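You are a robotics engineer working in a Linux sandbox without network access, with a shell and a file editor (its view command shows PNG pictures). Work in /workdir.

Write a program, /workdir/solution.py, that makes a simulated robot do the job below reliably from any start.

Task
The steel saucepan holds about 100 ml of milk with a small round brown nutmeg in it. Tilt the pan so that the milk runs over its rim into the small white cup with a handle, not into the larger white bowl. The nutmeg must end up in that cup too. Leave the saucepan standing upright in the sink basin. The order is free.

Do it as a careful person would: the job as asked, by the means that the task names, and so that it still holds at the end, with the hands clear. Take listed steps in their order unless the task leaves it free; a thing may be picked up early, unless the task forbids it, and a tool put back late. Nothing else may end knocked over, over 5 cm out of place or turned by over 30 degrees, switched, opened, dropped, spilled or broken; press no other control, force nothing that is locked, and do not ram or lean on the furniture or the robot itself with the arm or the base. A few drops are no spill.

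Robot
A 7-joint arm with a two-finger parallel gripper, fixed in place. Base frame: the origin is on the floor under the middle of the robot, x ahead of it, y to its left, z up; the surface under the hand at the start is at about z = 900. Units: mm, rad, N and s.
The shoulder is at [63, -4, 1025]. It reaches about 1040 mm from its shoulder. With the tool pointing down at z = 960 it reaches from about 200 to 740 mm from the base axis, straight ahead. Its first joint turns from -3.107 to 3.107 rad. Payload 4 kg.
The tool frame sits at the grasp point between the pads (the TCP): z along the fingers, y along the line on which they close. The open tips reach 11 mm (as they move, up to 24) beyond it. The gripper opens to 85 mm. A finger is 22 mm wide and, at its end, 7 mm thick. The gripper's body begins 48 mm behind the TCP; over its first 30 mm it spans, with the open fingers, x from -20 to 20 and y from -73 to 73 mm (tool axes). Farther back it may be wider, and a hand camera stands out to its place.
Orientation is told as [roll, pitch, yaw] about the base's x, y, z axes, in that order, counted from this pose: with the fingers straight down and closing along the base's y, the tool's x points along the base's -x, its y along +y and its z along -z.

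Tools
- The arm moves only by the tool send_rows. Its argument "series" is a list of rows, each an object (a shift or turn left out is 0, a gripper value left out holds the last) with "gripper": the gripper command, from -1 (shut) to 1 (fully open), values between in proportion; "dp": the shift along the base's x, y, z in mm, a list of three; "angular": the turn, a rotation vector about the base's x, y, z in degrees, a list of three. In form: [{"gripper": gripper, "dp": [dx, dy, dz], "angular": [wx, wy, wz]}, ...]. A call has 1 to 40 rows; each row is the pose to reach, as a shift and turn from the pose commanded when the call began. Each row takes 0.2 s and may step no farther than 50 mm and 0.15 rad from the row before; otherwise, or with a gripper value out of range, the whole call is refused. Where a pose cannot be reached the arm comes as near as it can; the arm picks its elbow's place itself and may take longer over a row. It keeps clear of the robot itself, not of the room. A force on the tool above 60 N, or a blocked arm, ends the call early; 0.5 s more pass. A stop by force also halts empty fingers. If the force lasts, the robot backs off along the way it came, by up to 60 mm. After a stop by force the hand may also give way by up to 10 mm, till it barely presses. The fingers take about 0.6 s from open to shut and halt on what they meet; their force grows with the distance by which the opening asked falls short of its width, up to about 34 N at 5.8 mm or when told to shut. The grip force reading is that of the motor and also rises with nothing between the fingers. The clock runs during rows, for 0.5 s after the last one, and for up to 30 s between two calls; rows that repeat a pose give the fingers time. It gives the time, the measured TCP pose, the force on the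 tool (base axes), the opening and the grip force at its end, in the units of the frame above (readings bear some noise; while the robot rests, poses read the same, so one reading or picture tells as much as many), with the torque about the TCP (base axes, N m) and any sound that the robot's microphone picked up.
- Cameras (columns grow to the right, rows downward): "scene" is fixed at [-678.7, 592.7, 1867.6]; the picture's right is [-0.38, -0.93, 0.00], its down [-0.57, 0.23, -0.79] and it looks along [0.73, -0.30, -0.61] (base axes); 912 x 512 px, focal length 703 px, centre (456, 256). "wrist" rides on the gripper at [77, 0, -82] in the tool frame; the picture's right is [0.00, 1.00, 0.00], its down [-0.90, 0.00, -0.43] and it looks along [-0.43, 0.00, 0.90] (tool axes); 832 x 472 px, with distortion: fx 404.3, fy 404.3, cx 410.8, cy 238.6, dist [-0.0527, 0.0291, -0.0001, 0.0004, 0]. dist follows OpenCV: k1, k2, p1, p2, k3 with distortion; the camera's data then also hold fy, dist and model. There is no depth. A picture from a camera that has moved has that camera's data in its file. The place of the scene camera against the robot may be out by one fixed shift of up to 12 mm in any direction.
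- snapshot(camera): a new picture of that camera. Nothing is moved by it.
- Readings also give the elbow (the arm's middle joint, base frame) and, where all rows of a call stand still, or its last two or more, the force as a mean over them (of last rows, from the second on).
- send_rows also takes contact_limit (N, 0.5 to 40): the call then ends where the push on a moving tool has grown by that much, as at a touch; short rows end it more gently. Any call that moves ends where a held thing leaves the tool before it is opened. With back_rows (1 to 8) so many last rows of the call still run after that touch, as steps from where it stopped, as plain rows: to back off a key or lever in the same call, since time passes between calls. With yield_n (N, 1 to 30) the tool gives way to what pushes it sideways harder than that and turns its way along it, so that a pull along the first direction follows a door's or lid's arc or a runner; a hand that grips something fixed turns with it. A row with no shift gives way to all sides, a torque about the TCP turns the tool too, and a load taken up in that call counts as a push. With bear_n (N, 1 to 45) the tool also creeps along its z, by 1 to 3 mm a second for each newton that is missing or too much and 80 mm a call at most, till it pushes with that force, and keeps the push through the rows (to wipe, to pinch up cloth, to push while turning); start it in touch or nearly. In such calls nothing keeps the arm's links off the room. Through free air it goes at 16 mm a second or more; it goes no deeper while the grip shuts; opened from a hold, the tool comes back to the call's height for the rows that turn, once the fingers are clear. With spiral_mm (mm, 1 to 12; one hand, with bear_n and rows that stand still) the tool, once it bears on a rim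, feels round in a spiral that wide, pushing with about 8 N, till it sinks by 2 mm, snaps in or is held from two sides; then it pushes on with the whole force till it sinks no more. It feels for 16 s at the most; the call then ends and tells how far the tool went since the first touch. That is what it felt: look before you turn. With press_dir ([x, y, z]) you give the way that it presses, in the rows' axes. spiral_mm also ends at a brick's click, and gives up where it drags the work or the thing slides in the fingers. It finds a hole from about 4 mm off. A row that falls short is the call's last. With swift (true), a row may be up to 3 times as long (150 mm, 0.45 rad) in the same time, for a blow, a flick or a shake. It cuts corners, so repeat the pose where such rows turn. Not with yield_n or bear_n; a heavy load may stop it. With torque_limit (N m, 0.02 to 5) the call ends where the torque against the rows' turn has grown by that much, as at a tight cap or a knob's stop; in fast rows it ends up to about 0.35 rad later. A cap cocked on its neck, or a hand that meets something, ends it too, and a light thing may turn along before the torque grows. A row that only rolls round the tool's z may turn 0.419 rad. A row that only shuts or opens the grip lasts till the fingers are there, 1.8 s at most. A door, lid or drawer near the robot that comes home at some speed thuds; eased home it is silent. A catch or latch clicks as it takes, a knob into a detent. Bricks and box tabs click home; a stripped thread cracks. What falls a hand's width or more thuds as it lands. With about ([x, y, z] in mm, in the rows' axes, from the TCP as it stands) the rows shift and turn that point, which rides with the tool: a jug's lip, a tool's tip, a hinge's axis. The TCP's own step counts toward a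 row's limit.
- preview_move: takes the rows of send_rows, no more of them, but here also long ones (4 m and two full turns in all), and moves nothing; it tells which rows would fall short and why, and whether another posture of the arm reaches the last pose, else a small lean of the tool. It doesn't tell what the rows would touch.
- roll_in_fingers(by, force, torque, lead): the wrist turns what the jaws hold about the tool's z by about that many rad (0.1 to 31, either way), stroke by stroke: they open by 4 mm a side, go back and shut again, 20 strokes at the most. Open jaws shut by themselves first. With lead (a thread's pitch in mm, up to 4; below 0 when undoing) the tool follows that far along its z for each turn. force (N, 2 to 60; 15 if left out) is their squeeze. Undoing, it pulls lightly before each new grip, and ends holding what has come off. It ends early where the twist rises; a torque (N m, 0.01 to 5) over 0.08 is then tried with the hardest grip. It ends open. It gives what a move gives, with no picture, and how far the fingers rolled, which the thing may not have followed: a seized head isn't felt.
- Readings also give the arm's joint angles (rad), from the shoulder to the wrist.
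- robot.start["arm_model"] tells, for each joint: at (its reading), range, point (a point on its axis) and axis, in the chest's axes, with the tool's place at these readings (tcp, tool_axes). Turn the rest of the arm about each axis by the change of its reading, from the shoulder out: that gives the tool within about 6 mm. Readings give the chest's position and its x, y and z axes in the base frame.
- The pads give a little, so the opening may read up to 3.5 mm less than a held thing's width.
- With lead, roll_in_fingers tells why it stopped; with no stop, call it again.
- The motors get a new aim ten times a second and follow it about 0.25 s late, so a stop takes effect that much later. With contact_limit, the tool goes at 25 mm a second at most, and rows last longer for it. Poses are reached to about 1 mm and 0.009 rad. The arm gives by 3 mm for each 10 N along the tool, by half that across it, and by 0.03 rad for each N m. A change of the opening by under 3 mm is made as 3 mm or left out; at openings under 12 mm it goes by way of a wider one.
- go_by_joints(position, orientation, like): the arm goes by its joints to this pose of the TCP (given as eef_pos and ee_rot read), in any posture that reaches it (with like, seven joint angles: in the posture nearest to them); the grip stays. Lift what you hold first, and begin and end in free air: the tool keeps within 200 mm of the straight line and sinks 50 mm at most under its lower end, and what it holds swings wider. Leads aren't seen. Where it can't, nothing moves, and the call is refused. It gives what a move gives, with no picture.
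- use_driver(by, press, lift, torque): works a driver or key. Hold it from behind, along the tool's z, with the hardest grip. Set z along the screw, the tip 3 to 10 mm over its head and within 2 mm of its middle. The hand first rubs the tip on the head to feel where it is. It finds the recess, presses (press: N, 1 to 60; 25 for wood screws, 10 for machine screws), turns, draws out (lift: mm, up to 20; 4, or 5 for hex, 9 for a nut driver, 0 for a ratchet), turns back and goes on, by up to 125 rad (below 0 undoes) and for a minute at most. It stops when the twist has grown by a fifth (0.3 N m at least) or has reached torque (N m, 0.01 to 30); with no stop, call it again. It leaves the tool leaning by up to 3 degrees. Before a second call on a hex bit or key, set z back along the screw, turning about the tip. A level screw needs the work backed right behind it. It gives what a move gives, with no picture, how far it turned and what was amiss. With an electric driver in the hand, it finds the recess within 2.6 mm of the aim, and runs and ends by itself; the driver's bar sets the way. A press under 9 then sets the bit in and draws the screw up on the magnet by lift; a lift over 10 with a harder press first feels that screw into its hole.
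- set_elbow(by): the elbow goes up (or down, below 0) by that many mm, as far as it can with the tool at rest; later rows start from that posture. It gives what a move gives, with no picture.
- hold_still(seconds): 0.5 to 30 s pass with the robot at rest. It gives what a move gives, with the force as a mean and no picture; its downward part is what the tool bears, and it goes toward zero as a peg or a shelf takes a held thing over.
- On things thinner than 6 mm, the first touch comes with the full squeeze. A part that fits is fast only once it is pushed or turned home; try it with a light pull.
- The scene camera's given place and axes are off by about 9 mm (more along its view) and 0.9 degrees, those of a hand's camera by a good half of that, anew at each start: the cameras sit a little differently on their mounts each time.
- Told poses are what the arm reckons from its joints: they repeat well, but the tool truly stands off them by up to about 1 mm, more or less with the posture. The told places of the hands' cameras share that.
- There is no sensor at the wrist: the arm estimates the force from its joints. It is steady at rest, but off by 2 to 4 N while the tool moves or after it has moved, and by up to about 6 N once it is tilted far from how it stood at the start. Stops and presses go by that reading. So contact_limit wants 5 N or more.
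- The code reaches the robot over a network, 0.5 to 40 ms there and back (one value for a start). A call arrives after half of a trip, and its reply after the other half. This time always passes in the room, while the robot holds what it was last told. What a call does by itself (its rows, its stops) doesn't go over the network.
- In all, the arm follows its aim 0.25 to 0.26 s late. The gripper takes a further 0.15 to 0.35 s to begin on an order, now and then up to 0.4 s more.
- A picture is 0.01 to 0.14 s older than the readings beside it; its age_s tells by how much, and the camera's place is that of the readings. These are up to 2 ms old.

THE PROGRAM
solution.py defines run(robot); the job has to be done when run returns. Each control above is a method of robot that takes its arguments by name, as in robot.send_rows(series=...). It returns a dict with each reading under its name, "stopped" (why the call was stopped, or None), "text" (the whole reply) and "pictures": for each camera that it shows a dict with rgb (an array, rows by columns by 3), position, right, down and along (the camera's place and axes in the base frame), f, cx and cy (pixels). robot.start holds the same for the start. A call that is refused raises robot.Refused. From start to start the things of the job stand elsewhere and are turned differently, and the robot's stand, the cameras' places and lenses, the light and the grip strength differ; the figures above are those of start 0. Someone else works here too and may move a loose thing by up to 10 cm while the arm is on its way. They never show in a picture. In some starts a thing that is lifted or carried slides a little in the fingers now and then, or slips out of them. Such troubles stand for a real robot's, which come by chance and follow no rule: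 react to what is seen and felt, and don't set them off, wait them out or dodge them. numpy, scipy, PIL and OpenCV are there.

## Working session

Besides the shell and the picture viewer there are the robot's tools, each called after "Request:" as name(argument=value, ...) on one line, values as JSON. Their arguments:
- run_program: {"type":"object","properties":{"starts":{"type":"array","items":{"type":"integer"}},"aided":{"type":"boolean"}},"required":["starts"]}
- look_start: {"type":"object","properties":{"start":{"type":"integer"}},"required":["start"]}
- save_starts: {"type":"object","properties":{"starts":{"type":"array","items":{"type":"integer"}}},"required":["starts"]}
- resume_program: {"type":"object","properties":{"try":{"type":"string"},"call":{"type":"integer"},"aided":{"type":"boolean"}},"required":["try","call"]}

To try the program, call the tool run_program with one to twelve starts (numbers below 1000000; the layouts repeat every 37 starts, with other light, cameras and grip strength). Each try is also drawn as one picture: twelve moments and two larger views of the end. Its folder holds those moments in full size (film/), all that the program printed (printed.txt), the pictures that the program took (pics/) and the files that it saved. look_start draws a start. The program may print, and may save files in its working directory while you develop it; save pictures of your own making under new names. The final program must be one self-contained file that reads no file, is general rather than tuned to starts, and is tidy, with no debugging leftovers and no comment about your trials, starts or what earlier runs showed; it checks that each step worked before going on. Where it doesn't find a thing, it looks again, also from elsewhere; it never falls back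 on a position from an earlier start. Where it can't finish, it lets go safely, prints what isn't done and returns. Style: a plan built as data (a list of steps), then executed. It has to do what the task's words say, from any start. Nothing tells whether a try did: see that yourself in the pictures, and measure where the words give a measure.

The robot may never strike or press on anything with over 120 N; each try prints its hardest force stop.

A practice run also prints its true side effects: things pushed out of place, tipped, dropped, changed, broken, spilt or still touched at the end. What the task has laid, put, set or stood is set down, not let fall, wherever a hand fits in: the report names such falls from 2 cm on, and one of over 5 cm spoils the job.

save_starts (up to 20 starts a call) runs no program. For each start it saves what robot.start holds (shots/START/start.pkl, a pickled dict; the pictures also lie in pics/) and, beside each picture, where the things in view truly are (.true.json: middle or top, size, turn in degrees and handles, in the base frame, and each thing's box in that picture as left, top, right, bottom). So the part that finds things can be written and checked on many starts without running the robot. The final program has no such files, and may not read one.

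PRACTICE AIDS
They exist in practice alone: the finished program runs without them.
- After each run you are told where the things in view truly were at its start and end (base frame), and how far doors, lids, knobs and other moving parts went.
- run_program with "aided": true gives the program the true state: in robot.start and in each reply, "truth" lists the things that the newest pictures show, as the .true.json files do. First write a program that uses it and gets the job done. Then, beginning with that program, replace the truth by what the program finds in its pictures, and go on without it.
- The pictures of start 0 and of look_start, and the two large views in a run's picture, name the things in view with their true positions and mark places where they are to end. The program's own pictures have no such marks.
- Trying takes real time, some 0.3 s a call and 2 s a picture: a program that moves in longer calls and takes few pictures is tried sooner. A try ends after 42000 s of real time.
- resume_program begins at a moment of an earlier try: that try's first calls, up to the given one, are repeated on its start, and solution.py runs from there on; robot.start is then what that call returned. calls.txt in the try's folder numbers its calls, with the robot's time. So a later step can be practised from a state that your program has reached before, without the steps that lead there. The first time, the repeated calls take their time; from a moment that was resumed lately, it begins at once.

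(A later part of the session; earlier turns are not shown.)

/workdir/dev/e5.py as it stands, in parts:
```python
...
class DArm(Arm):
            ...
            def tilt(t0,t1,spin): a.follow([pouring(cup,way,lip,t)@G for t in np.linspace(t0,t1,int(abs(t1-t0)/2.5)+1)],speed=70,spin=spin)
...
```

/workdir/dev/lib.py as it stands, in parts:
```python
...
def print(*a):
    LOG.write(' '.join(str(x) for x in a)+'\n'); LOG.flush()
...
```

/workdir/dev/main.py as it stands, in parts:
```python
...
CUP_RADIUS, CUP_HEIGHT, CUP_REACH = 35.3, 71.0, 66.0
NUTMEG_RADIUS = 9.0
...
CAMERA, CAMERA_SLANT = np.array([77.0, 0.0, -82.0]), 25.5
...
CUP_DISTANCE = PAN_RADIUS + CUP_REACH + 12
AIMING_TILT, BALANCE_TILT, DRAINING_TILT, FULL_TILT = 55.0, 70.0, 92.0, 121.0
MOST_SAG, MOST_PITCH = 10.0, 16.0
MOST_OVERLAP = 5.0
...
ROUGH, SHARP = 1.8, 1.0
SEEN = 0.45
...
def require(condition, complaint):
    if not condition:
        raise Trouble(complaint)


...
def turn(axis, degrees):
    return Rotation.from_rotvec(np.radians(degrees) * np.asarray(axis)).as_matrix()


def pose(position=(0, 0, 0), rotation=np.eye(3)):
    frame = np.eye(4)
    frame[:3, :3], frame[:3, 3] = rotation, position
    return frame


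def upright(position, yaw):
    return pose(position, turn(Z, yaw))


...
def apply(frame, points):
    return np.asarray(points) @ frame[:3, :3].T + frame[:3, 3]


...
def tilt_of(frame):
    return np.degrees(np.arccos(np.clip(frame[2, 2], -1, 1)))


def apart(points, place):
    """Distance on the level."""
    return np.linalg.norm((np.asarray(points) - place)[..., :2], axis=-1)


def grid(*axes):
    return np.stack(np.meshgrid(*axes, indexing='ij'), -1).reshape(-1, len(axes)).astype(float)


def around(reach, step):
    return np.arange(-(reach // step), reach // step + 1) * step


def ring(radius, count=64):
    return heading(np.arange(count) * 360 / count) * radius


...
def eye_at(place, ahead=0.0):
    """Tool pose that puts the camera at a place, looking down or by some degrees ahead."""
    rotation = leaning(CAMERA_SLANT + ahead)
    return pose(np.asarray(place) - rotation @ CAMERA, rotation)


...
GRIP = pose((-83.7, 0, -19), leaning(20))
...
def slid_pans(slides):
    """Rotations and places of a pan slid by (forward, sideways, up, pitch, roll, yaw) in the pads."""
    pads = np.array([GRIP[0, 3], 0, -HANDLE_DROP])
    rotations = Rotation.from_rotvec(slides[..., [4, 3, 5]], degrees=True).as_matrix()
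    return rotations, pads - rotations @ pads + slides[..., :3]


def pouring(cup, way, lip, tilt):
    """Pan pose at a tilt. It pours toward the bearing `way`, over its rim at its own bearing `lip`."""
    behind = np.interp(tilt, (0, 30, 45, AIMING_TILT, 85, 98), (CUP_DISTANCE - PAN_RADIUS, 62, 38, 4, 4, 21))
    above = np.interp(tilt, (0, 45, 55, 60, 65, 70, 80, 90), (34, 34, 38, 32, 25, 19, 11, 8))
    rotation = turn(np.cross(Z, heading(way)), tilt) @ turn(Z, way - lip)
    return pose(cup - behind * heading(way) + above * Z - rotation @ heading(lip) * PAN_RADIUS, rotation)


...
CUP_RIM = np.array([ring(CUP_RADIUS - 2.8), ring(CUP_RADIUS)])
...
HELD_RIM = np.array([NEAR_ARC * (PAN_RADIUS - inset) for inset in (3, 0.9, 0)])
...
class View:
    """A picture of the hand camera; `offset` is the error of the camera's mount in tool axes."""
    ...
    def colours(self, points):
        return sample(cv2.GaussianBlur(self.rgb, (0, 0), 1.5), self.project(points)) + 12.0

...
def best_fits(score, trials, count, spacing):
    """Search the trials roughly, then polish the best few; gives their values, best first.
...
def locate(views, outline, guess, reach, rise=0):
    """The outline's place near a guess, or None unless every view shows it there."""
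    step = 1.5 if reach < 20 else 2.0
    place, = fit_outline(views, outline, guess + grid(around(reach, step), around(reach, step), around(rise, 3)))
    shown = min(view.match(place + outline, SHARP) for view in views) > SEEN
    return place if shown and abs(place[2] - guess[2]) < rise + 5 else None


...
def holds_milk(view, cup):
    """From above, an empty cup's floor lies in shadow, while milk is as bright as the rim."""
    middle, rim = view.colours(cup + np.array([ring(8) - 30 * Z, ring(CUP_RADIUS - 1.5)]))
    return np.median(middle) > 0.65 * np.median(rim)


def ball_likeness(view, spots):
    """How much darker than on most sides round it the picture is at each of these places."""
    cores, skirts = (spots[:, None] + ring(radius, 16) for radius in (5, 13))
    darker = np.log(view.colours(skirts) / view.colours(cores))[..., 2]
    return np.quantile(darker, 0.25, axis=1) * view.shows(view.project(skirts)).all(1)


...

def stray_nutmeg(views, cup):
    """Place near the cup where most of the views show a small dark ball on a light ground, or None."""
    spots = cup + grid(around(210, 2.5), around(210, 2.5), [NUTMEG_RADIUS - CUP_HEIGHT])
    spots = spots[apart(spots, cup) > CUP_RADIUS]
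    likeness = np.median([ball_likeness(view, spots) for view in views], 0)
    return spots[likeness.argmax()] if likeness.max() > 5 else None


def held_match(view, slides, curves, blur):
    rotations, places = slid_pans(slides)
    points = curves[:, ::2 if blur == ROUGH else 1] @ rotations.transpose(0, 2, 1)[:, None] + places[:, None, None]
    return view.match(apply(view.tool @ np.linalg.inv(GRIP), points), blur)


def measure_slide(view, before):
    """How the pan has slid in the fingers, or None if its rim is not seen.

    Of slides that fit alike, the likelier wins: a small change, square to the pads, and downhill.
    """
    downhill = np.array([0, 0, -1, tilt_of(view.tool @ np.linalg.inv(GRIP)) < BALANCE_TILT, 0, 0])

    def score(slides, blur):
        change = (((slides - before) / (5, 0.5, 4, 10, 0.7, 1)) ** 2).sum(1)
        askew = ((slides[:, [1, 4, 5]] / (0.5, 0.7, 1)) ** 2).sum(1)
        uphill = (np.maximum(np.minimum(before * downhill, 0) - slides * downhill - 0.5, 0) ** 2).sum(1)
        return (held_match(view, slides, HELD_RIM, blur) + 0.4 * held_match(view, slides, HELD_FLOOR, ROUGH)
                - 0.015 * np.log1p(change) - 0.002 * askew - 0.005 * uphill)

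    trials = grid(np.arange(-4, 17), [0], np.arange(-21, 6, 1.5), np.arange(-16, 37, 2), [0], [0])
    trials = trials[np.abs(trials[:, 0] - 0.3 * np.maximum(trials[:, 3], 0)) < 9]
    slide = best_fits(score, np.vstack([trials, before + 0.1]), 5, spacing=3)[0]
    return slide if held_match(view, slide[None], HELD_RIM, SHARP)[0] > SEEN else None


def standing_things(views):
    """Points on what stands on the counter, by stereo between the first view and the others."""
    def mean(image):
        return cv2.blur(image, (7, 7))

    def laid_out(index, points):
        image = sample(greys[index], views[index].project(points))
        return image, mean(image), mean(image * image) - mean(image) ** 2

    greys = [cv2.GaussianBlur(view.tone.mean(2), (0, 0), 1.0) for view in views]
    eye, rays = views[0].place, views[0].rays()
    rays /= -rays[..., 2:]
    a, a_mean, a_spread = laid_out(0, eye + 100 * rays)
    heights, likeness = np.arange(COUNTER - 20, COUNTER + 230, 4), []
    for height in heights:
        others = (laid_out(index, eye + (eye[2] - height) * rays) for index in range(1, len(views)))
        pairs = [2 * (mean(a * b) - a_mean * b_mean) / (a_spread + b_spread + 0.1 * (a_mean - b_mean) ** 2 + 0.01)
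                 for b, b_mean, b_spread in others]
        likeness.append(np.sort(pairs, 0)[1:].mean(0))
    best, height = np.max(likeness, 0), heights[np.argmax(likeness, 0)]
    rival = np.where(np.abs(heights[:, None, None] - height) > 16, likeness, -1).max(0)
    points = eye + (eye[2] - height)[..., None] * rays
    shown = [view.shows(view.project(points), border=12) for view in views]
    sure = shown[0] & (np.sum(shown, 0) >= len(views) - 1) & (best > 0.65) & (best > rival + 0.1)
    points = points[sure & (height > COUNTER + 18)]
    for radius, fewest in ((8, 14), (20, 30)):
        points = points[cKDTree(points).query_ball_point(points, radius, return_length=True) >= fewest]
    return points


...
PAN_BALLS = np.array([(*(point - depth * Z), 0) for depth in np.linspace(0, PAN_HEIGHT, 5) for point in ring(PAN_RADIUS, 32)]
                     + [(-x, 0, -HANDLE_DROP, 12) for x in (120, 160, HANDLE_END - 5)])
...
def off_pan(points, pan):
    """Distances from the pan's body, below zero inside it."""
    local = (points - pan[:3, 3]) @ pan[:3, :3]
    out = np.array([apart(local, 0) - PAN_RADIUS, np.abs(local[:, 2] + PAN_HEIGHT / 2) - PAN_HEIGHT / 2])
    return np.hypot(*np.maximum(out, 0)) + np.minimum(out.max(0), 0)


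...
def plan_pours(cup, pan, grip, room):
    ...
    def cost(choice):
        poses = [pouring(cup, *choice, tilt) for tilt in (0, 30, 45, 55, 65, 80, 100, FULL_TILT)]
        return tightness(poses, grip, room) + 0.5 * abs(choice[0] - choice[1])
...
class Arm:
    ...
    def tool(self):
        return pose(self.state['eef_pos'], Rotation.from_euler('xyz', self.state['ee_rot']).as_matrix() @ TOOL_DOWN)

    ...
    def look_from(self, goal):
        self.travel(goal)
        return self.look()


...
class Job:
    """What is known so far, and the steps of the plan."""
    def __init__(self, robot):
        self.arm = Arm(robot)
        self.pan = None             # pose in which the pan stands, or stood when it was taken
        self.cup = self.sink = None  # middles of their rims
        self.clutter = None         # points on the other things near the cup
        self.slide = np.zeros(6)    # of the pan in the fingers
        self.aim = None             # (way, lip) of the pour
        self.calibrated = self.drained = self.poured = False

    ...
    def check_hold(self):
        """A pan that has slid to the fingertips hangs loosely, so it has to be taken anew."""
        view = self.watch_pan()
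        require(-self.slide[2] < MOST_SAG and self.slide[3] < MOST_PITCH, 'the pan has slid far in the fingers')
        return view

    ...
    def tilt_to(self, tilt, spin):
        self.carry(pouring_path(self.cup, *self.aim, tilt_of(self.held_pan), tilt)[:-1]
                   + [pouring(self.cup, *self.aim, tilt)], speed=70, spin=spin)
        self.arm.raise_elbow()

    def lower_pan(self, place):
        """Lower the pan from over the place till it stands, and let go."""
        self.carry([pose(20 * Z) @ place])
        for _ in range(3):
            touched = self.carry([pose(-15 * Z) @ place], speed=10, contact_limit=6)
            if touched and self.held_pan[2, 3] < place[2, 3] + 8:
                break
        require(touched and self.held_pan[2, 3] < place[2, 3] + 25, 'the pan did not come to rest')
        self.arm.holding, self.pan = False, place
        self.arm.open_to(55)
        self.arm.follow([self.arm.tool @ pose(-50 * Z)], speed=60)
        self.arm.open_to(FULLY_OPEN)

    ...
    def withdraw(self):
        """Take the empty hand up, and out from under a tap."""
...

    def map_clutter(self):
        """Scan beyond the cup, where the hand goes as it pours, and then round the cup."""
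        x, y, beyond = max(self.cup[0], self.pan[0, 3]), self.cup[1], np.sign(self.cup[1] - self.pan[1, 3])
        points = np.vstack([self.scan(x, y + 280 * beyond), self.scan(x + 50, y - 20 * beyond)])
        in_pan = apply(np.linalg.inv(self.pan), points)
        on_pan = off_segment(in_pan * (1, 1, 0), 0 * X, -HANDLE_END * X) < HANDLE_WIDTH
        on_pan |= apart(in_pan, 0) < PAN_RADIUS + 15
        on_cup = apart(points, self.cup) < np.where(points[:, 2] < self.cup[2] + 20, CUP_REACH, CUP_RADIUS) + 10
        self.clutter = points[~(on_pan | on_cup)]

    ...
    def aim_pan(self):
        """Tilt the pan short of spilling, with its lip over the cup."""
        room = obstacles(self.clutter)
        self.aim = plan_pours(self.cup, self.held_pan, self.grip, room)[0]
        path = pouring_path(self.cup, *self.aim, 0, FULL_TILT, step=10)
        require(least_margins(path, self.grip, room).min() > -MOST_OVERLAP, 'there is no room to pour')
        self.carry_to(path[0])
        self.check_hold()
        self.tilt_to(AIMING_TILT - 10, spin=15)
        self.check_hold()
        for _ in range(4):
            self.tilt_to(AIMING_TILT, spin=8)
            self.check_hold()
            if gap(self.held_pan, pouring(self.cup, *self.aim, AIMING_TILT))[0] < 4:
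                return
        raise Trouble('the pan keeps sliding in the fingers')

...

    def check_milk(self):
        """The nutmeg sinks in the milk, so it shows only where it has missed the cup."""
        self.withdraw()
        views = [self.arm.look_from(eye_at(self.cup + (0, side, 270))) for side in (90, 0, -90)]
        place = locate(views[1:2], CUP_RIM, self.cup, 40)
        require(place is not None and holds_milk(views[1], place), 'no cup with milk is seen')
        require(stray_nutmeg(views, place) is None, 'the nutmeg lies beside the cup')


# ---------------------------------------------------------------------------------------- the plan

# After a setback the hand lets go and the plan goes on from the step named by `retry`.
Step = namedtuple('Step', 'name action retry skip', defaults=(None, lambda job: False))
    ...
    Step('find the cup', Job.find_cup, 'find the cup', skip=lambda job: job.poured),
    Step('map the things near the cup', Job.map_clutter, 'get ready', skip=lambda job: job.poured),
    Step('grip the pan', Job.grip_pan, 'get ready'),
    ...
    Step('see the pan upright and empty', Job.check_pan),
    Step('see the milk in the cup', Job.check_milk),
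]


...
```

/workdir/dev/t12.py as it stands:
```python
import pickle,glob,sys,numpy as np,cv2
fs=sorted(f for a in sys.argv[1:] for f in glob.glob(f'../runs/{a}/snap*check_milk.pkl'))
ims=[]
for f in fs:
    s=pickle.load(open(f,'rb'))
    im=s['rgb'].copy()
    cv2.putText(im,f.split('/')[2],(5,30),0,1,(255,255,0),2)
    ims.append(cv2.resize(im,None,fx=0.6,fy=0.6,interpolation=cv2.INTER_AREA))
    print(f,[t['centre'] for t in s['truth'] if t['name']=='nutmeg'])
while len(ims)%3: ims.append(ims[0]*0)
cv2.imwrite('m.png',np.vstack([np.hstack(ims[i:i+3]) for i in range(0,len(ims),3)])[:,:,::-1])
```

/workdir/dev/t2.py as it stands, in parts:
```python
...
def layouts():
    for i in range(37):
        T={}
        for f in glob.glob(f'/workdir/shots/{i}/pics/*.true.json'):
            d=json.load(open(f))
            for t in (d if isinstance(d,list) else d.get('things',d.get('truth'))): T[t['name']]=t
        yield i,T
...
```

View /workdir/dev/m.png

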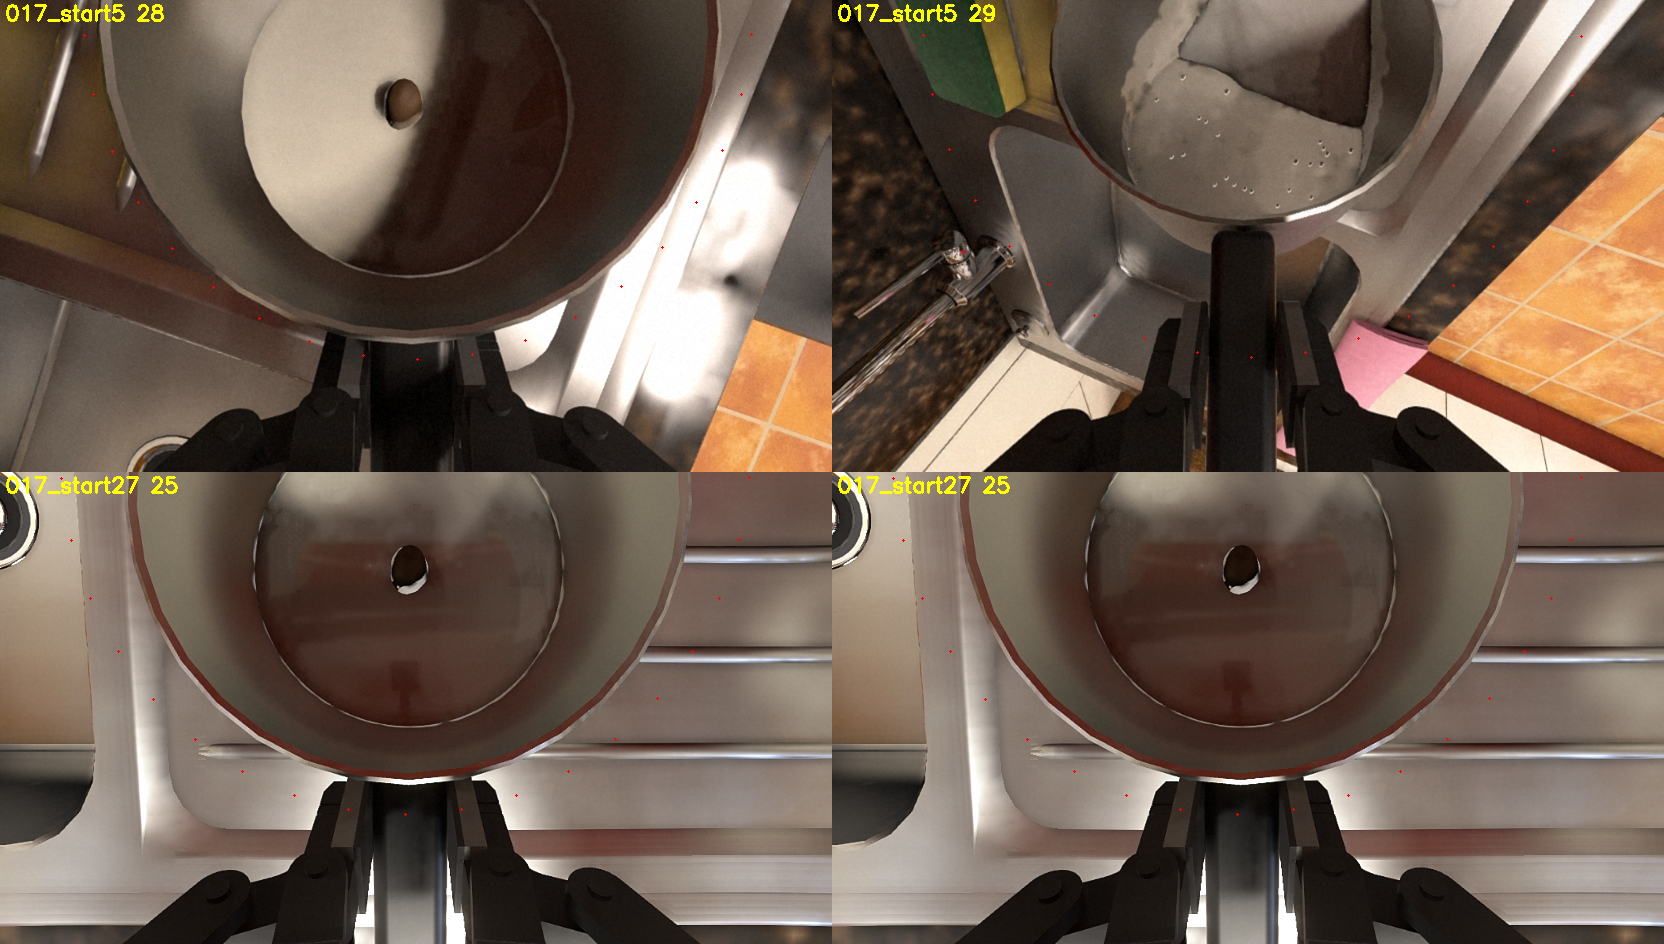

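```bash
cd /workdir/dev; cat t2.py | head -60; cat > t14.py <<'E'
import pickle,glob,sys,numpy as np,os,time
exec(open('main.py').read())
def load(f):
    s=pickle.load(open(f,'rb')); v=View(s,pose(s['p'],s['R']),s['offset']); v.truth=s['truth']; return v
for d in sorted(d for a in sys.argv[1:] for d in glob.glob('../runs/'+a)):
    fs=sorted(glob.glob(d+'/snap*check_milk.pkl'))
    if len(fs)<3: continue
    views=[load(f) for f in fs[-3:]]
    cup=apply(views[1].tool,CAMERA)-270*Z
    spots = cup + grid(around(210, 2.5), around(210, 2.5), [NUTMEG_RADIUS - CUP_HEIGHT])
    spots = spots[apart(spots, cup) > CUP_RADIUS]
    t=time.time()
    L=np.array([ball_likeness(v,spots) for v in views]); m=np.median(L,0)
    out=[]
    for k in range(2):
        i=m.argmax(); sk=np.median(views[1].colours(spots[i]+ring(13,16)),0); co=np.median(views[1].colours(spots[i]+ring(5,16)),0)
        out.append((spots[i,:2].round().tolist(),L[:,i].round(2).tolist(),co.tolist(),sk.tolist()))
        m[apart(spots,spots[i])<20]=0
    print(d[8:],[t['centre'] for t in views[1].truth if t['name']=='nutmeg'],cup.round(),np.median(views[1].rgb),round(time.time()-t,1)); print('   ',out)
E
python t14.py '016*' '017*'; python t12.py 017_start16 017_start27
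```

```text
import pickle,glob,time,json,sys,numpy as np
exec(open('main.py').read())
def load(run,tag): return [pickle.load(open(f,'rb')) for f in sorted(glob.glob(f'/workdir/runs/{run}/snap*_{tag}.pkl'))]
C=pickle.load(open('/tmp/cal.pkl','rb'))
r='009_start16'; pts=standing_things([View(s,pose(s['p'],s['R']),C[r][0]) for s in load(r,'scan')][::-1])-[300,180,0]
pts=pts[(pts[:,0]>195)|(pts[:,1]<-310)]
def true_clutter(px,py):
    P=[]
    def ell(x,y,a,b,z0,z1):
        for z in np.arange(z0,z1+.1,4): P.append(heading(np.arange(0,360,10.))*[a,b,0]+[x,y,z])
    ell(px+240,py-150,25,39,900,1000); ell(px+240,py-150,16,24,1000,1020); ell(px+240,py-135,13,27,1020,1070); ell(px+300,py-40,45,45,900,990); ell(px+200,py-401,55,55,950,995)
    P.append(grid(np.arange(px+150,px+400,10),np.arange(py-700,py-465,10),[950,975,1000,1024]))
    return cKDTree(np.vstack(P))
def layouts():
    for i in range(37):
        T={}
        for f in glob.glob(f'/workdir/shots/{i}/pics/*.true.json'):
            d=json.load(open(f))
            for t in (d if isinstance(d,list) else d.get('things',d.get('truth'))): T[t['name']]=t
        yield i,T
if __name__=='__main__':
  for i,T in layouts():
    if i==0: print(T.get('soap dispenser'),T.get('soap dispenser pump'),T['saucepan']['centre'])
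    if 'cup' not in T or 'saucepan' not in T: print(i,'unknown'); continue
    px,py=T['saucepan']['centre'][:2]; t=T['cup']; cup=np.array(t['centre'])*[1,1,0]+[0,0,971]-15.5*heading(t['yaw'])
    cl=pts+[px,py,0]; room=obstacles(cl); room2=obstacles(np.vstack([cl,cup+ring(51)])); tr=true_clutter(px,py)
    pan=upright((px+70,py,CARRY_HEIGHT),0); gl=plan_glance(cup,pan,GRIP,room2); aim=plan_pours(cup,gl,GRIP,room)[0]
    M=lambda ps,rm: np.min([margins(p,GRIP,rm) for p in ps],0).clip(-99,99).round().astype(int)
    path=pouring_path(cup,*aim,0,122,5); rt=plan_route(gl,path[0],GRIP,room2)
    print(i,int(px),(cup-[px,py,0])[:2].round().astype(int),'gl',round(bearing(gl[:3,0])),'aim',aim.round().astype(int),M(path,room),'true',M(path,tr)[3],'route',M(rt,room2)[:4],M(rt,tr)[3])
016_start19 [[450.0, -70.0, 911.0]] [448. -59. 972.] 91.0 0.3
    [([426.0, -157.0], [0.32, 0.39, 0.2], [52.0, 44.5, 37.5], [81.0, 80.0, 84.5]), ([446.0, -154.0], [0.26, 0.31, -0.84], [60.0, 56.0, 55.5], [78.0, 76.0, 83.5])]
016_start2 [[332.0, 21.0, 911.0]] [326.  27. 971.] 88.0 0.3
    [([474.0, -160.0], [0.4, 0.59, 0.41], [30.5, 28.5, 29.0], [65.0, 59.5, 61.5]), ([306.0, -45.0], [0.19, 0.36, 0.37], [114.5, 88.5, 80.5], [185.0, 169.0, 157.0])]
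016_start6 [[531.0, 35.0, 916.0]] [533.  50. 971.] 72.0 0.3
    [([363.0, 37.0], [0.38, 0.36, 0.12], [106.5, 86.5, 74.5], [213.0, 204.5, 191.5]), ([676.0, 202.0], [0.11, 0.35, 0.35], [67.5, 58.0, 36.5], [98.0, 83.5, 55.0])]
017_start16 [[353.0, -61.0, 909.0]] [427. -64. 971.] 83.0 0.4
    [([360.0, -59.0], [0.66, 0.73, 0.27], [97.5, 80.5, 64.5], [207.5, 190.5, 175.0]), ([265.0, -39.0], [0.27, 0.35, 0.35], [142.0, 116.0, 100.0], [257.0, 254.5, 251.0])]
017_start27 [[352.0, -88.0, 907.0]] [ 356. -125.  971.] 101.0 0.4
    [([526.0, -43.0], [-0.01, 0.51, 0.67], [74.0, 115.0, 71.0], [163.5, 164.0, 152.0]), ([423.0, -208.0], [0.22, 0.36, 0.35], [50.0, 43.5, 40.5], [83.0, 84.0, 88.0])]
../runs/017_start16/snap43_check_milk.pkl [[353.0, -61.0, 909.0]]
../runs/017_start16/snap44_check_milk.pkl [[353.0, -61.0, 909.0]]
../runs/017_start16/snap45_check_milk.pkl [[353.0, -61.0, 909.0]]
../runs/017_start27/snap107_check_milk.pkl [[352.0, -88.0, 907.0]]
../runs/017_start27/snap108_check_milk.pkl [[352.0, -88.0, 907.0]]
../runs/017_start27/snap109_check_milk.pkl [[352.0, -88.0, 907.0]]
```

View /workdir/dev/m.png

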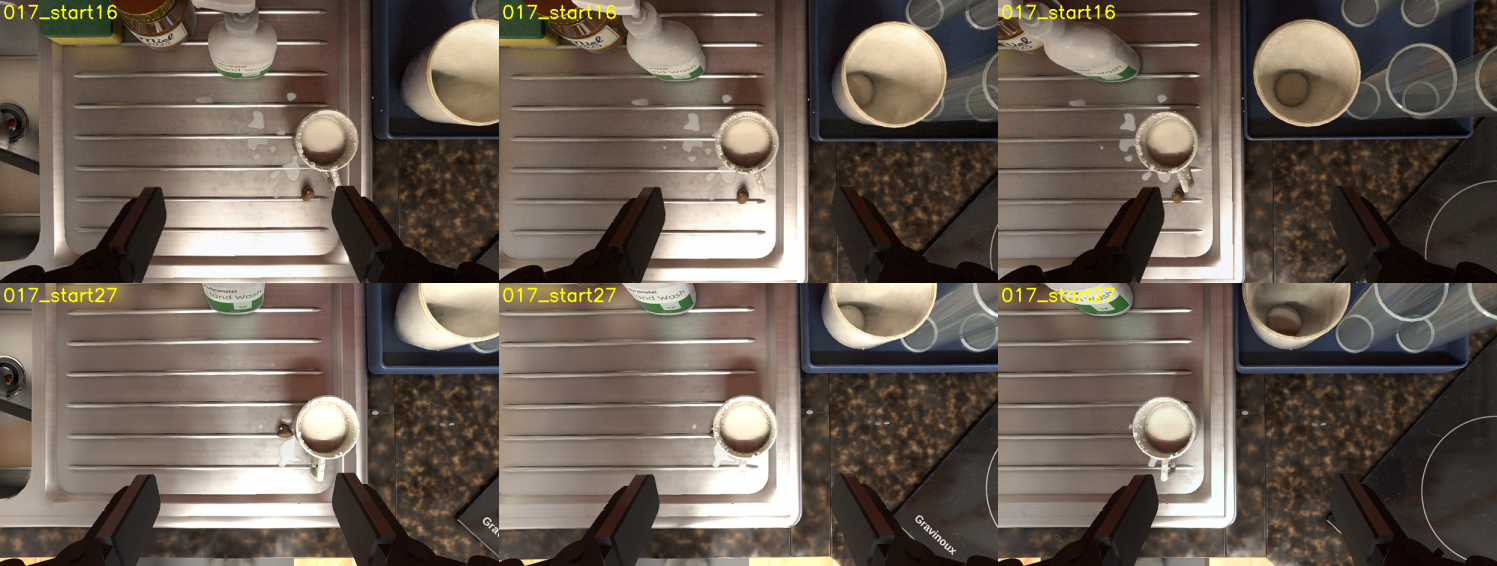

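```bash
cd /workdir/dev
cat > t15.py <<'E'
import pickle,glob,sys,numpy as np,os
for d in sorted(d for a in sys.argv[1:] for d in glob.glob('../runs/'+a)):
    fs=sorted(glob.glob(d+'/snap*check_milk.pkl'))
    if not fs: print(d[8:],'-'); continue
    T={t['name']:t for f in fs for t in pickle.load(open(f,'rb'))['truth']}
    if 'nutmeg' not in T: print(d[8:],'no truth'); continue
    y=np.radians(T['cup']['yaw']); c=np.array(T['cup']['centre'][:2])-15.5*np.array([np.cos(y),np.sin(y)])
    r=np.linalg.norm(T['nutmeg']['centre'][:2]-c)
    print(d[8:],'in' if r<26 else 'MISS',round(r),end=' | ')
E
python t15.py '01[0-7]*'; python - <<'E'
import numpy as np
exec(open('t2.py').read().split("if __name__")[0])
out=[]
for i,T in layouts():
    if 'cup' in T and 'saucepan' in T:
        px,py=T['saucepan']['centre'][:2]; t=T['cup']; out.append((i,int(t['yaw'])))
print(out)
E
```

```text
010_start26 in 13 | 010_start29 -
010_start4 in 8 | 011_start1 in 12 | 011_start16 in 12 | 011_start19 in 14 | 011_start29 -
011_start6 in 7 | 011_start8 -
012_start2 in 3 | 012_start29 in 8 | 012_start34 in 10 | 012_start38 in 18 | 012_start45 in 8 | 012_start5 in 10 | 012_start66 -
012_start8 in 9 | 013_start19 in 9 | 013_start34 MISS 46 | 013_start41 in 15 | 013_start56 in 15 | 013_start66 no truth
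013_start8 in 6 | 014_start34 -
015_start1 in 8 | 015_start26 in 6 | 015_start27 in 3 | 015_start34 in 9 | 015_start6 in 9 | 015_start71 in 10 | 016_start19 in 11 | 016_start2 in 7 | 016_start6 in 16 | 017_start16 MISS 78 | 017_start27 MISS 39 | 017_start5 -
[(0, -104), (1, -51), (2, 145), (3, -10), (4, -2), (5, -178), (6, -2), (7, 80), (8, 148), (9, -100), (10, -97), (11, 80), (12, -131), (13, 53), (14, -138), (15, 179), (16, -162), (17, -77), (18, -4), (19, -171), (20, -116), (21, -12), (22, 13), (23, 140), (24, -118), (25, 141), (26, 28), (27, 175), (28, -23), (29, 153), (30, 94), (31, -56), (32, -143), (33, 81), (34, 8), (35, 0), (36, -155)]
```

```bash
cd /workdir/dev; python - <<'E'
s=open('main.py').read()
def rep(a,b):
    global s
    assert s.count(a)==1,(s.count(a),a); s=s.replace(a,b)
def between(a,b,new):
    global s
    i=s.index(a); j=s.index(b,i); s=s[:i]+new+s[j:]
rep("AIMING_TILT, BALANCE_TILT, DRAINING_TILT, FULL_TILT = 55.0, 70.0, 92.0, 121.0\nMOST_SAG, MOST_PITCH = 10.0, 16.0",
    "LOW_TILT, AIMING_TILT, BALANCE_TILT, DRAINING_TILT, FULL_TILT = 40.0, 55.0, 70.0, 92.0, 121.0\nMOST_SLIDE, MOST_PITCH = 10.0, 16.0")
between('def pouring(cup','    rotation = turn(np.cross','''# Tilt, and the lip's place behind and above the middle of the cup's rim. Up to LOW_TILT the pan stays
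# just over the counter, so that a slip cannot go far. Late in the pour the lip draws back, since the
# nutmeg leaves it with some speed.
LIP_PATH = np.array([(0, 78, 28), (20, 76, 23), (LOW_TILT, 75, 10), (47, 42, 36), (AIMING_TILT, 4, 38), (60, 4, 32),
                     (65, 4, 25), (70, 4, 19), (80, 4, 11), (85, 4, 9.5), (90, 10, 8), (98, 21, 8)])


def pouring(cup, way, lip, tilt):
    """Pan pose at a tilt. It pours toward the bearing `way`, over its rim at its own bearing `lip`."""
    behind, above = (np.interp(tilt, LIP_PATH[:, 0], column) for column in LIP_PATH.T[1:])
''')
between('def stray_nutmeg','def held_match','''def nutmeg_astray(before, after, cup):
    """Whether a small dark ball has come to lie near the cup between two views from one place."""
    spots = cup + grid(around(200, 2.5), around(200, 2.5), [NUTMEG_RADIUS - CUP_HEIGHT])
    spots = spots[apart(spots, cup) > CUP_RADIUS]
    return (ball_likeness(after, spots) - np.maximum(ball_likeness(before, spots), 0) > 5).any()


''')
between('    trials = grid(np.arange(-4, 17)','def standing_things','''    trials = grid(np.arange(-4, 41), [0], np.arange(-27, 6, 1.5), np.arange(-16, 37, 2), [0], [0])
    braced = (np.abs(trials[:, 0] - 0.3 * np.maximum(trials[:, 3], 0)) < 9) & (trials[:, 2] > -22)
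    for part in (trials[braced], trials[~braced]):
        slide = best_fits(score, np.vstack([part, before + 0.1]), 5, spacing=3)[0]
        if held_match(view, slide[None], HELD_RIM, SHARP)[0] > SEEN:
            return slide
    return None


''')
rep("""        require(-self.slide[2] < MOST_SAG and self.slide[3] < MOST_PITCH, 'the pan has slid far in the fingers')
""","""        forward, _, up, pitch = self.slide[:4]
        require(max(forward, -up) < MOST_SLIDE and pitch < MOST_PITCH, 'the pan has slid far in the fingers')
""")
rep("place[2, 3] + 25, 'the pan did not come","place[2, 3] + 40, 'the pan did not come")
rep("self.tilt_to(AIMING_TILT - 10, spin=15)","self.tilt_to(LOW_TILT, spin=15)")
rep("for tilt in (0, 30, 45, 55, 65, 80, 100, FULL_TILT)]","for tilt in (0, 20, 40, 47, 55, 65, 80, 100, FULL_TILT)]")
rep("""        self.slide = np.zeros(6)    # of""","""        self.dry_views = []         # round the cup, before the pour
        self.slide = np.zeros(6)    # of""")
rep("""    def map_clutter(self):""","""    def look_round_cup(self):
        aside = eye_at((-100, 0, 270), ahead=8)
        goals = upright(self.cup, 60) @ aside, eye_at(self.cup + (100, 0, 270), ahead=-8), upright(self.cup, -60) @ aside
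        self.dry_views = [self.arm.look_from(goal) for goal in goals]

    def map_clutter(self):""")
between('    def check_milk','\n\n# ---------------------------------------------------------------------------------------- the plan','''    def check_milk(self):
        self.withdraw()
        view = self.arm.look_from(eye_at(self.cup + 260 * Z))
        place = locate([view], CUP_RIM, self.cup, 40)
        require(place is not None and holds_milk(view, place), 'no cup with milk is seen')

    def check_nutmeg(self):
        """The nutmeg sinks in the milk, so it shows only where it has missed the cup."""
        for before in self.dry_views:
            require(not nutmeg_astray(before, self.arm.look_from(before.tool), self.cup), 'it lies beside the cup')
''')
rep("""    Step('map the things near""","""    Step('look round the cup', Job.look_round_cup, 'get ready', skip=lambda job: job.drained),
    Step('map the things near""")
rep("""    Step('see the milk in the cup', Job.check_milk),
""","""    Step('see the milk in the cup', Job.check_milk),
    Step('make sure of the nutmeg', Job.check_nutmeg),
""")
open('main.py','w').write(s)
E
python - <<'E'
import pickle,glob,time,numpy as np
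exec(open('/workdir/dev/main.py').read())
for n,b in ((29,[2.4, 0.0, -1.1, 3.5, -0.9, 1.6]),(30,[2.4, 0.0, -1.1, 3.5, -0.9, 1.6]),(28,[0]*6)):
    s=pickle.load(open(glob.glob(f'/workdir/runs/017_start5/snap{n}_*')[0],'rb')); v=View(s,pose(s['p'],s['R']),s['offset'])
    t=time.time(); r=measure_slide(v,np.array(b,float)); print(n,r,time.time()-t)
    R,p=slid_pans(r); pan=v.tool@np.linalg.inv(GRIP)@pose(p,R); print(apply(pan,(-70,0,-40)),tilt_of(pan),held_match(v,r[None],HELD_RIM,SHARP))
# clearance of the pan to the cup's rim and handle along the path
for t in (0,10,20,30,40,42,44,47,49,51,53,55,57,60,63,65,70,75,80,85,90,100,121):
    pan=pouring(np.array([0,0,971.]),0,0,t)
    low=apply(pan,PAN_BALLS[:160,:3])[:,2].min()-900
    print(t,round(low),'rim',off_pan(ring(35.3)+(0,0,971),pan).min().round(1),'handle',[off_pan(np.array([[-66,0,971.-d]]),pan)[0].round(1) for d in (5,10,15)])
E
python t2.py | cut -c1-150
```

```text
29 [ 25.54648905   0.07270233 -28.71805921  21.85799095   0.07470369
   0.71135592] 1.1310334205627441
[ 388.65518644  221.80514265 1039.53555904] 61.909649806188746 [0.59673128]
30 [ 25.46612787   0.11569097 -27.58541272  22.07939956  -0.38649506
   0.98792303] 1.1640338897705078
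[ 388.25572745  221.1958615  1040.42860594] 61.918438659041755 [0.58940302]
28 [ 2.85022146 -0.0696587   0.11034238  4.33335643  0.20563563  1.2065448 ] 0.3996107578277588
[390.03363704 260.2954854  961.44019136] 2.468041401320213 [0.66457569]
0 19 rim 42.7 handle [np.float64(12.0), np.float64(12.0), np.float64(12.0)]
10 18 rim 45.5 handle [np.float64(16.1), np.float64(17.0), np.float64(17.9)]
20 19 rim 46.1 handle [np.float64(19.0), np.float64(20.7), np.float64(22.4)]
30 18 rim 43.5 handle [np.float64(19.0), np.float64(21.5), np.float64(24.0)]
40 20 rim 40.9 handle [np.float64(16.5), np.float64(19.8), np.float64(23.0)]
42 29 rim 34.9 handle [np.float64(14.7), np.float64(18.0), np.float64(21.4)]
44 38 rim 32.3 handle [np.float64(13.6), np.float64(17.1), np.float64(20.6)]
47 52 rim 30.9 handle [np.float64(13.6), np.float64(17.3), np.float64(20.9)]
49 55 rim 25.7 handle [np.float64(9.3), np.float64(13.1), np.float64(16.9)]
51 58 rim 21.0 handle [np.float64(5.6), np.float64(9.5), np.float64(13.4)]
53 60 rim 16.8 handle [np.float64(2.3), np.float64(6.3), np.float64(10.3)]
55 63 rim 13.2 handle [np.float64(-0.3), np.float64(3.8), np.float64(7.9)]
57 63 rim 12.8 handle [np.float64(0.3), np.float64(4.5), np.float64(8.7)]
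60 63 rim 12.1 handle [np.float64(1.0), np.float64(5.4), np.float64(9.7)]
63 62 rim 10.6 handle [np.float64(1.1), np.float64(5.5), np.float64(10.0)]
65 62 rim 9.4 handle [np.float64(1.0), np.float64(5.5), np.float64(10.0)]
70 63 rim 7.1 handle [np.float64(1.3), np.float64(6.0), np.float64(10.7)]
75 65 rim 6.4 handle [np.float64(3.3), np.float64(8.1), np.float64(12.9)]
80 68 rim 5.4 handle [np.float64(5.0), np.float64(9.9), np.float64(14.8)]
85 74 rim 6.7 handle [np.float64(9.0), np.float64(14.0), np.float64(19.0)]
90 79 rim 8.0 handle [np.float64(13.0), np.float64(18.0), np.float64(23.0)]
100 79 rim 10.4 handle [np.float64(20.6), np.float64(25.5), np.float64(30.5)]
121 79 rim 12.6 handle [np.float64(34.3), np.float64(38.6), np.float64(42.9)]
{'name': 'soap dispenser', 'centre': [540.0, 80.0, 968.0], 'size': [78.0, 50.0, 137.0], 'yaw': -90.0, 'tilt': 0, 'foot_top_z': [900.0, 1037.0], 'box':
0 300 [  -6 -200] gl 0 aim [-90  15] [99 59 34 99 97] true 99 route [90 99 99 27] 79
1 300 [  29 -154] gl 10 aim [-95  15] [99 46 41 99 97] true 99 route [70 99 71 27] 94
2 350 [ -21 -153] gl 0 aim [-105  -30] [37 99 27 99 81] true 99 route [99 99 99 27] 99
3 400 [ 121 -167] gl 40 aim [-90 -45] [99 80 38 35 56] true 35 route [99 99 99 27] 66
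4 350 [ 111 -256] gl 40 aim [-95 -15] [99 33 23 20 97] true 26 route [76 99 91 20] 27
5 350 [  35 -128] gl 20 aim [-95 -45] [50 99 31 99 56] true 99 route [99 99 99 26] 99
6 400 [ 132 -129] gl 60 aim [-80 -45] [99 82 43 22 56] true 24 route [99 99 99 26] 87
7 350 [  85 -197] gl 20 aim [-105  -60] [88 99 29 41 23] true 44 route [99 99 99 27] 50
8 400 [ 138 -231] gl 50 aim [-85 -60] [99 69 33 19 23] true 21 route [99 99 99 25] 34
9 300 [ 127 -175] gl 40 aim [-90 -15] [99 71 35 26 97] true 25 route [86 99 99 27] 59
10 350 [  60 -198] gl 20 aim [-115  -45] [63 99 38 37 56] true 46 route [93 99 99 26] 46
11 350 [  72 -164] gl 30 aim [-100  -45] [74 99 35 76 56] true 74 route [99 99 99 27] 88
12 400 [  97 -193] gl 30 aim [-90 -45] [99 89 35 57 56] true 56 route [99 99 99 27] 66
13 350 [  82 -207] gl 20 aim [-105  -45] [88 99 34 38 56] true 44 route [99 99 99 27] 48
14 400 [ -19 -148] gl 0 aim [-110  -45] [33 99 38 99 56] true 99 route [99 99 99 26] 99
15 350 [ 127 -199] gl 30 aim [-90 -30] [99 75 34 28 81] true 28 route [99 99 99 27] 38
16 300 [ 131 -245] gl 40 aim [-90 -15] [99 43 20 13 97] true 15 route [63 99 68 15] 24
17 350 [   4 -184] gl 0 aim [-105  -45] [35 99 25 99 56] true 99 route [99 99 99 27] 76
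18 400 [  34 -196] gl 10 aim [-105  -45] [80 99 38 86 56] true 93 route [99 99 99 27] 70
19 300 [ 150 -239] gl 50 aim [-85 -30] [99 46 12 11 81] true 9 route [63 99 70 11] 20
20 350 [   3 -243] gl 0 aim [-125  -45] [44 99 28 42 56] true 49 route [83 99 94 27] 59
21 350 [ 126 -136] gl 50 aim [-90 -45] [99 99 40 31 56] true 30 route [99 99 99 26] 67
22 350 [  75 -180] gl 30 aim [-105  -45] [63 99 42 58 56] true 59 route [99 99 99 26] 68
23 350 [  66 -273] gl 20 aim [-100  -15] [99 57 29 48 97] true 55 route [92 99 99 27] 42
24 400 [   7 -246] gl 0 aim [-110  -45] [42 99 45 81 56] true 89 route [99 99 99 26] 55
25 400 [  92 -174] gl 30 aim [-80 -45] [99 86 33 57 56] true 61 route [99 99 99 26] 81
26 300 [  -6 -269] gl 0 aim [-95  15] [99 38 26 99 97] true 99 route [65 99 61 27] 66
27 300 [  57 -256] gl 20 aim [-110    0] [99 49 33 30 99] true 38 route [60 99 54 27] 40
28 350 [  37 -232] gl 10 aim [-115  -45] [41 99 37 42 56] true 52 route [95 99 99 27] 53
29 300 [ 156 -184] gl 40 aim [-85 -30] [99 47 14  4 81] true 5 route [88 99 99 27] 42
30 350 [  98 -180] gl 30 aim [-90 -45] [99 99 33 57 56] true 56 route [99 99 99 27] 73
31 300 [  -9 -208] gl 0 aim [-90  15] [99 55 31 99 97] true 99 route [85 99 99 27] 79
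32 400 [  24 -261] gl 0 aim [-110  -45] [62 99 43 61 56] true 68 route [99 99 99 26] 36
33 300 [  23 -237] gl 0 aim [-95  15] [99 31 32 99 97] true 99 route [74 99 77 27] 41
34 300 [ 107 -237] gl 30 aim [-95 -15] [99 78 31 28 97] true 33 route [87 99 99 27] 37
35 350 [  70 -164] gl 30 aim [-95 -45] [61 99 43 82 56] true 80 route [99 99 99 27] 99
36 300 [   2 -173] gl 0 aim [-105  -15] [38 99 31 99 97] true 99 route [99 99 99 27] 82
```

```bash
cd /workdir/dev
python - <<'E'
import pickle,glob
for f in sorted(glob.glob('/workdir/runs/013_start66/snap*'),key=lambda f:int(f.split('snap')[1].split('_')[0]))[-7:]:
    s=pickle.load(open(f,'rb')); print(f[-24:],len(s['truth']),[(t['name'],t['centre']) for t in s['truth'] if t['name'] in('nutmeg','cup')])
E
cat main.py hook.py > ../solution.py
```

```text
t66/snap31_pour_milk.pkl 13 [('cup', [442.0, -47.0, 935.0])]
6/snap32_pour_nutmeg.pkl 15 [('cup', [442.0, -47.0, 935.0])]
6/snap33_pour_nutmeg.pkl 13 [('cup', [442.0, -47.0, 935.0])]
snap34_stand_in_sink.pkl 13 [('cup', [442.0, -47.0, 935.0])]
snap35_stand_in_sink.pkl 11 [('cup', [442.0, -47.0, 935.0])]
t66/snap36_check_pan.pkl 10 [('cup', [442.0, -47.0, 935.0])]
66/snap37_check_milk.pkl 14 [('cup', [442.0, -47.0, 935.0])]
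```

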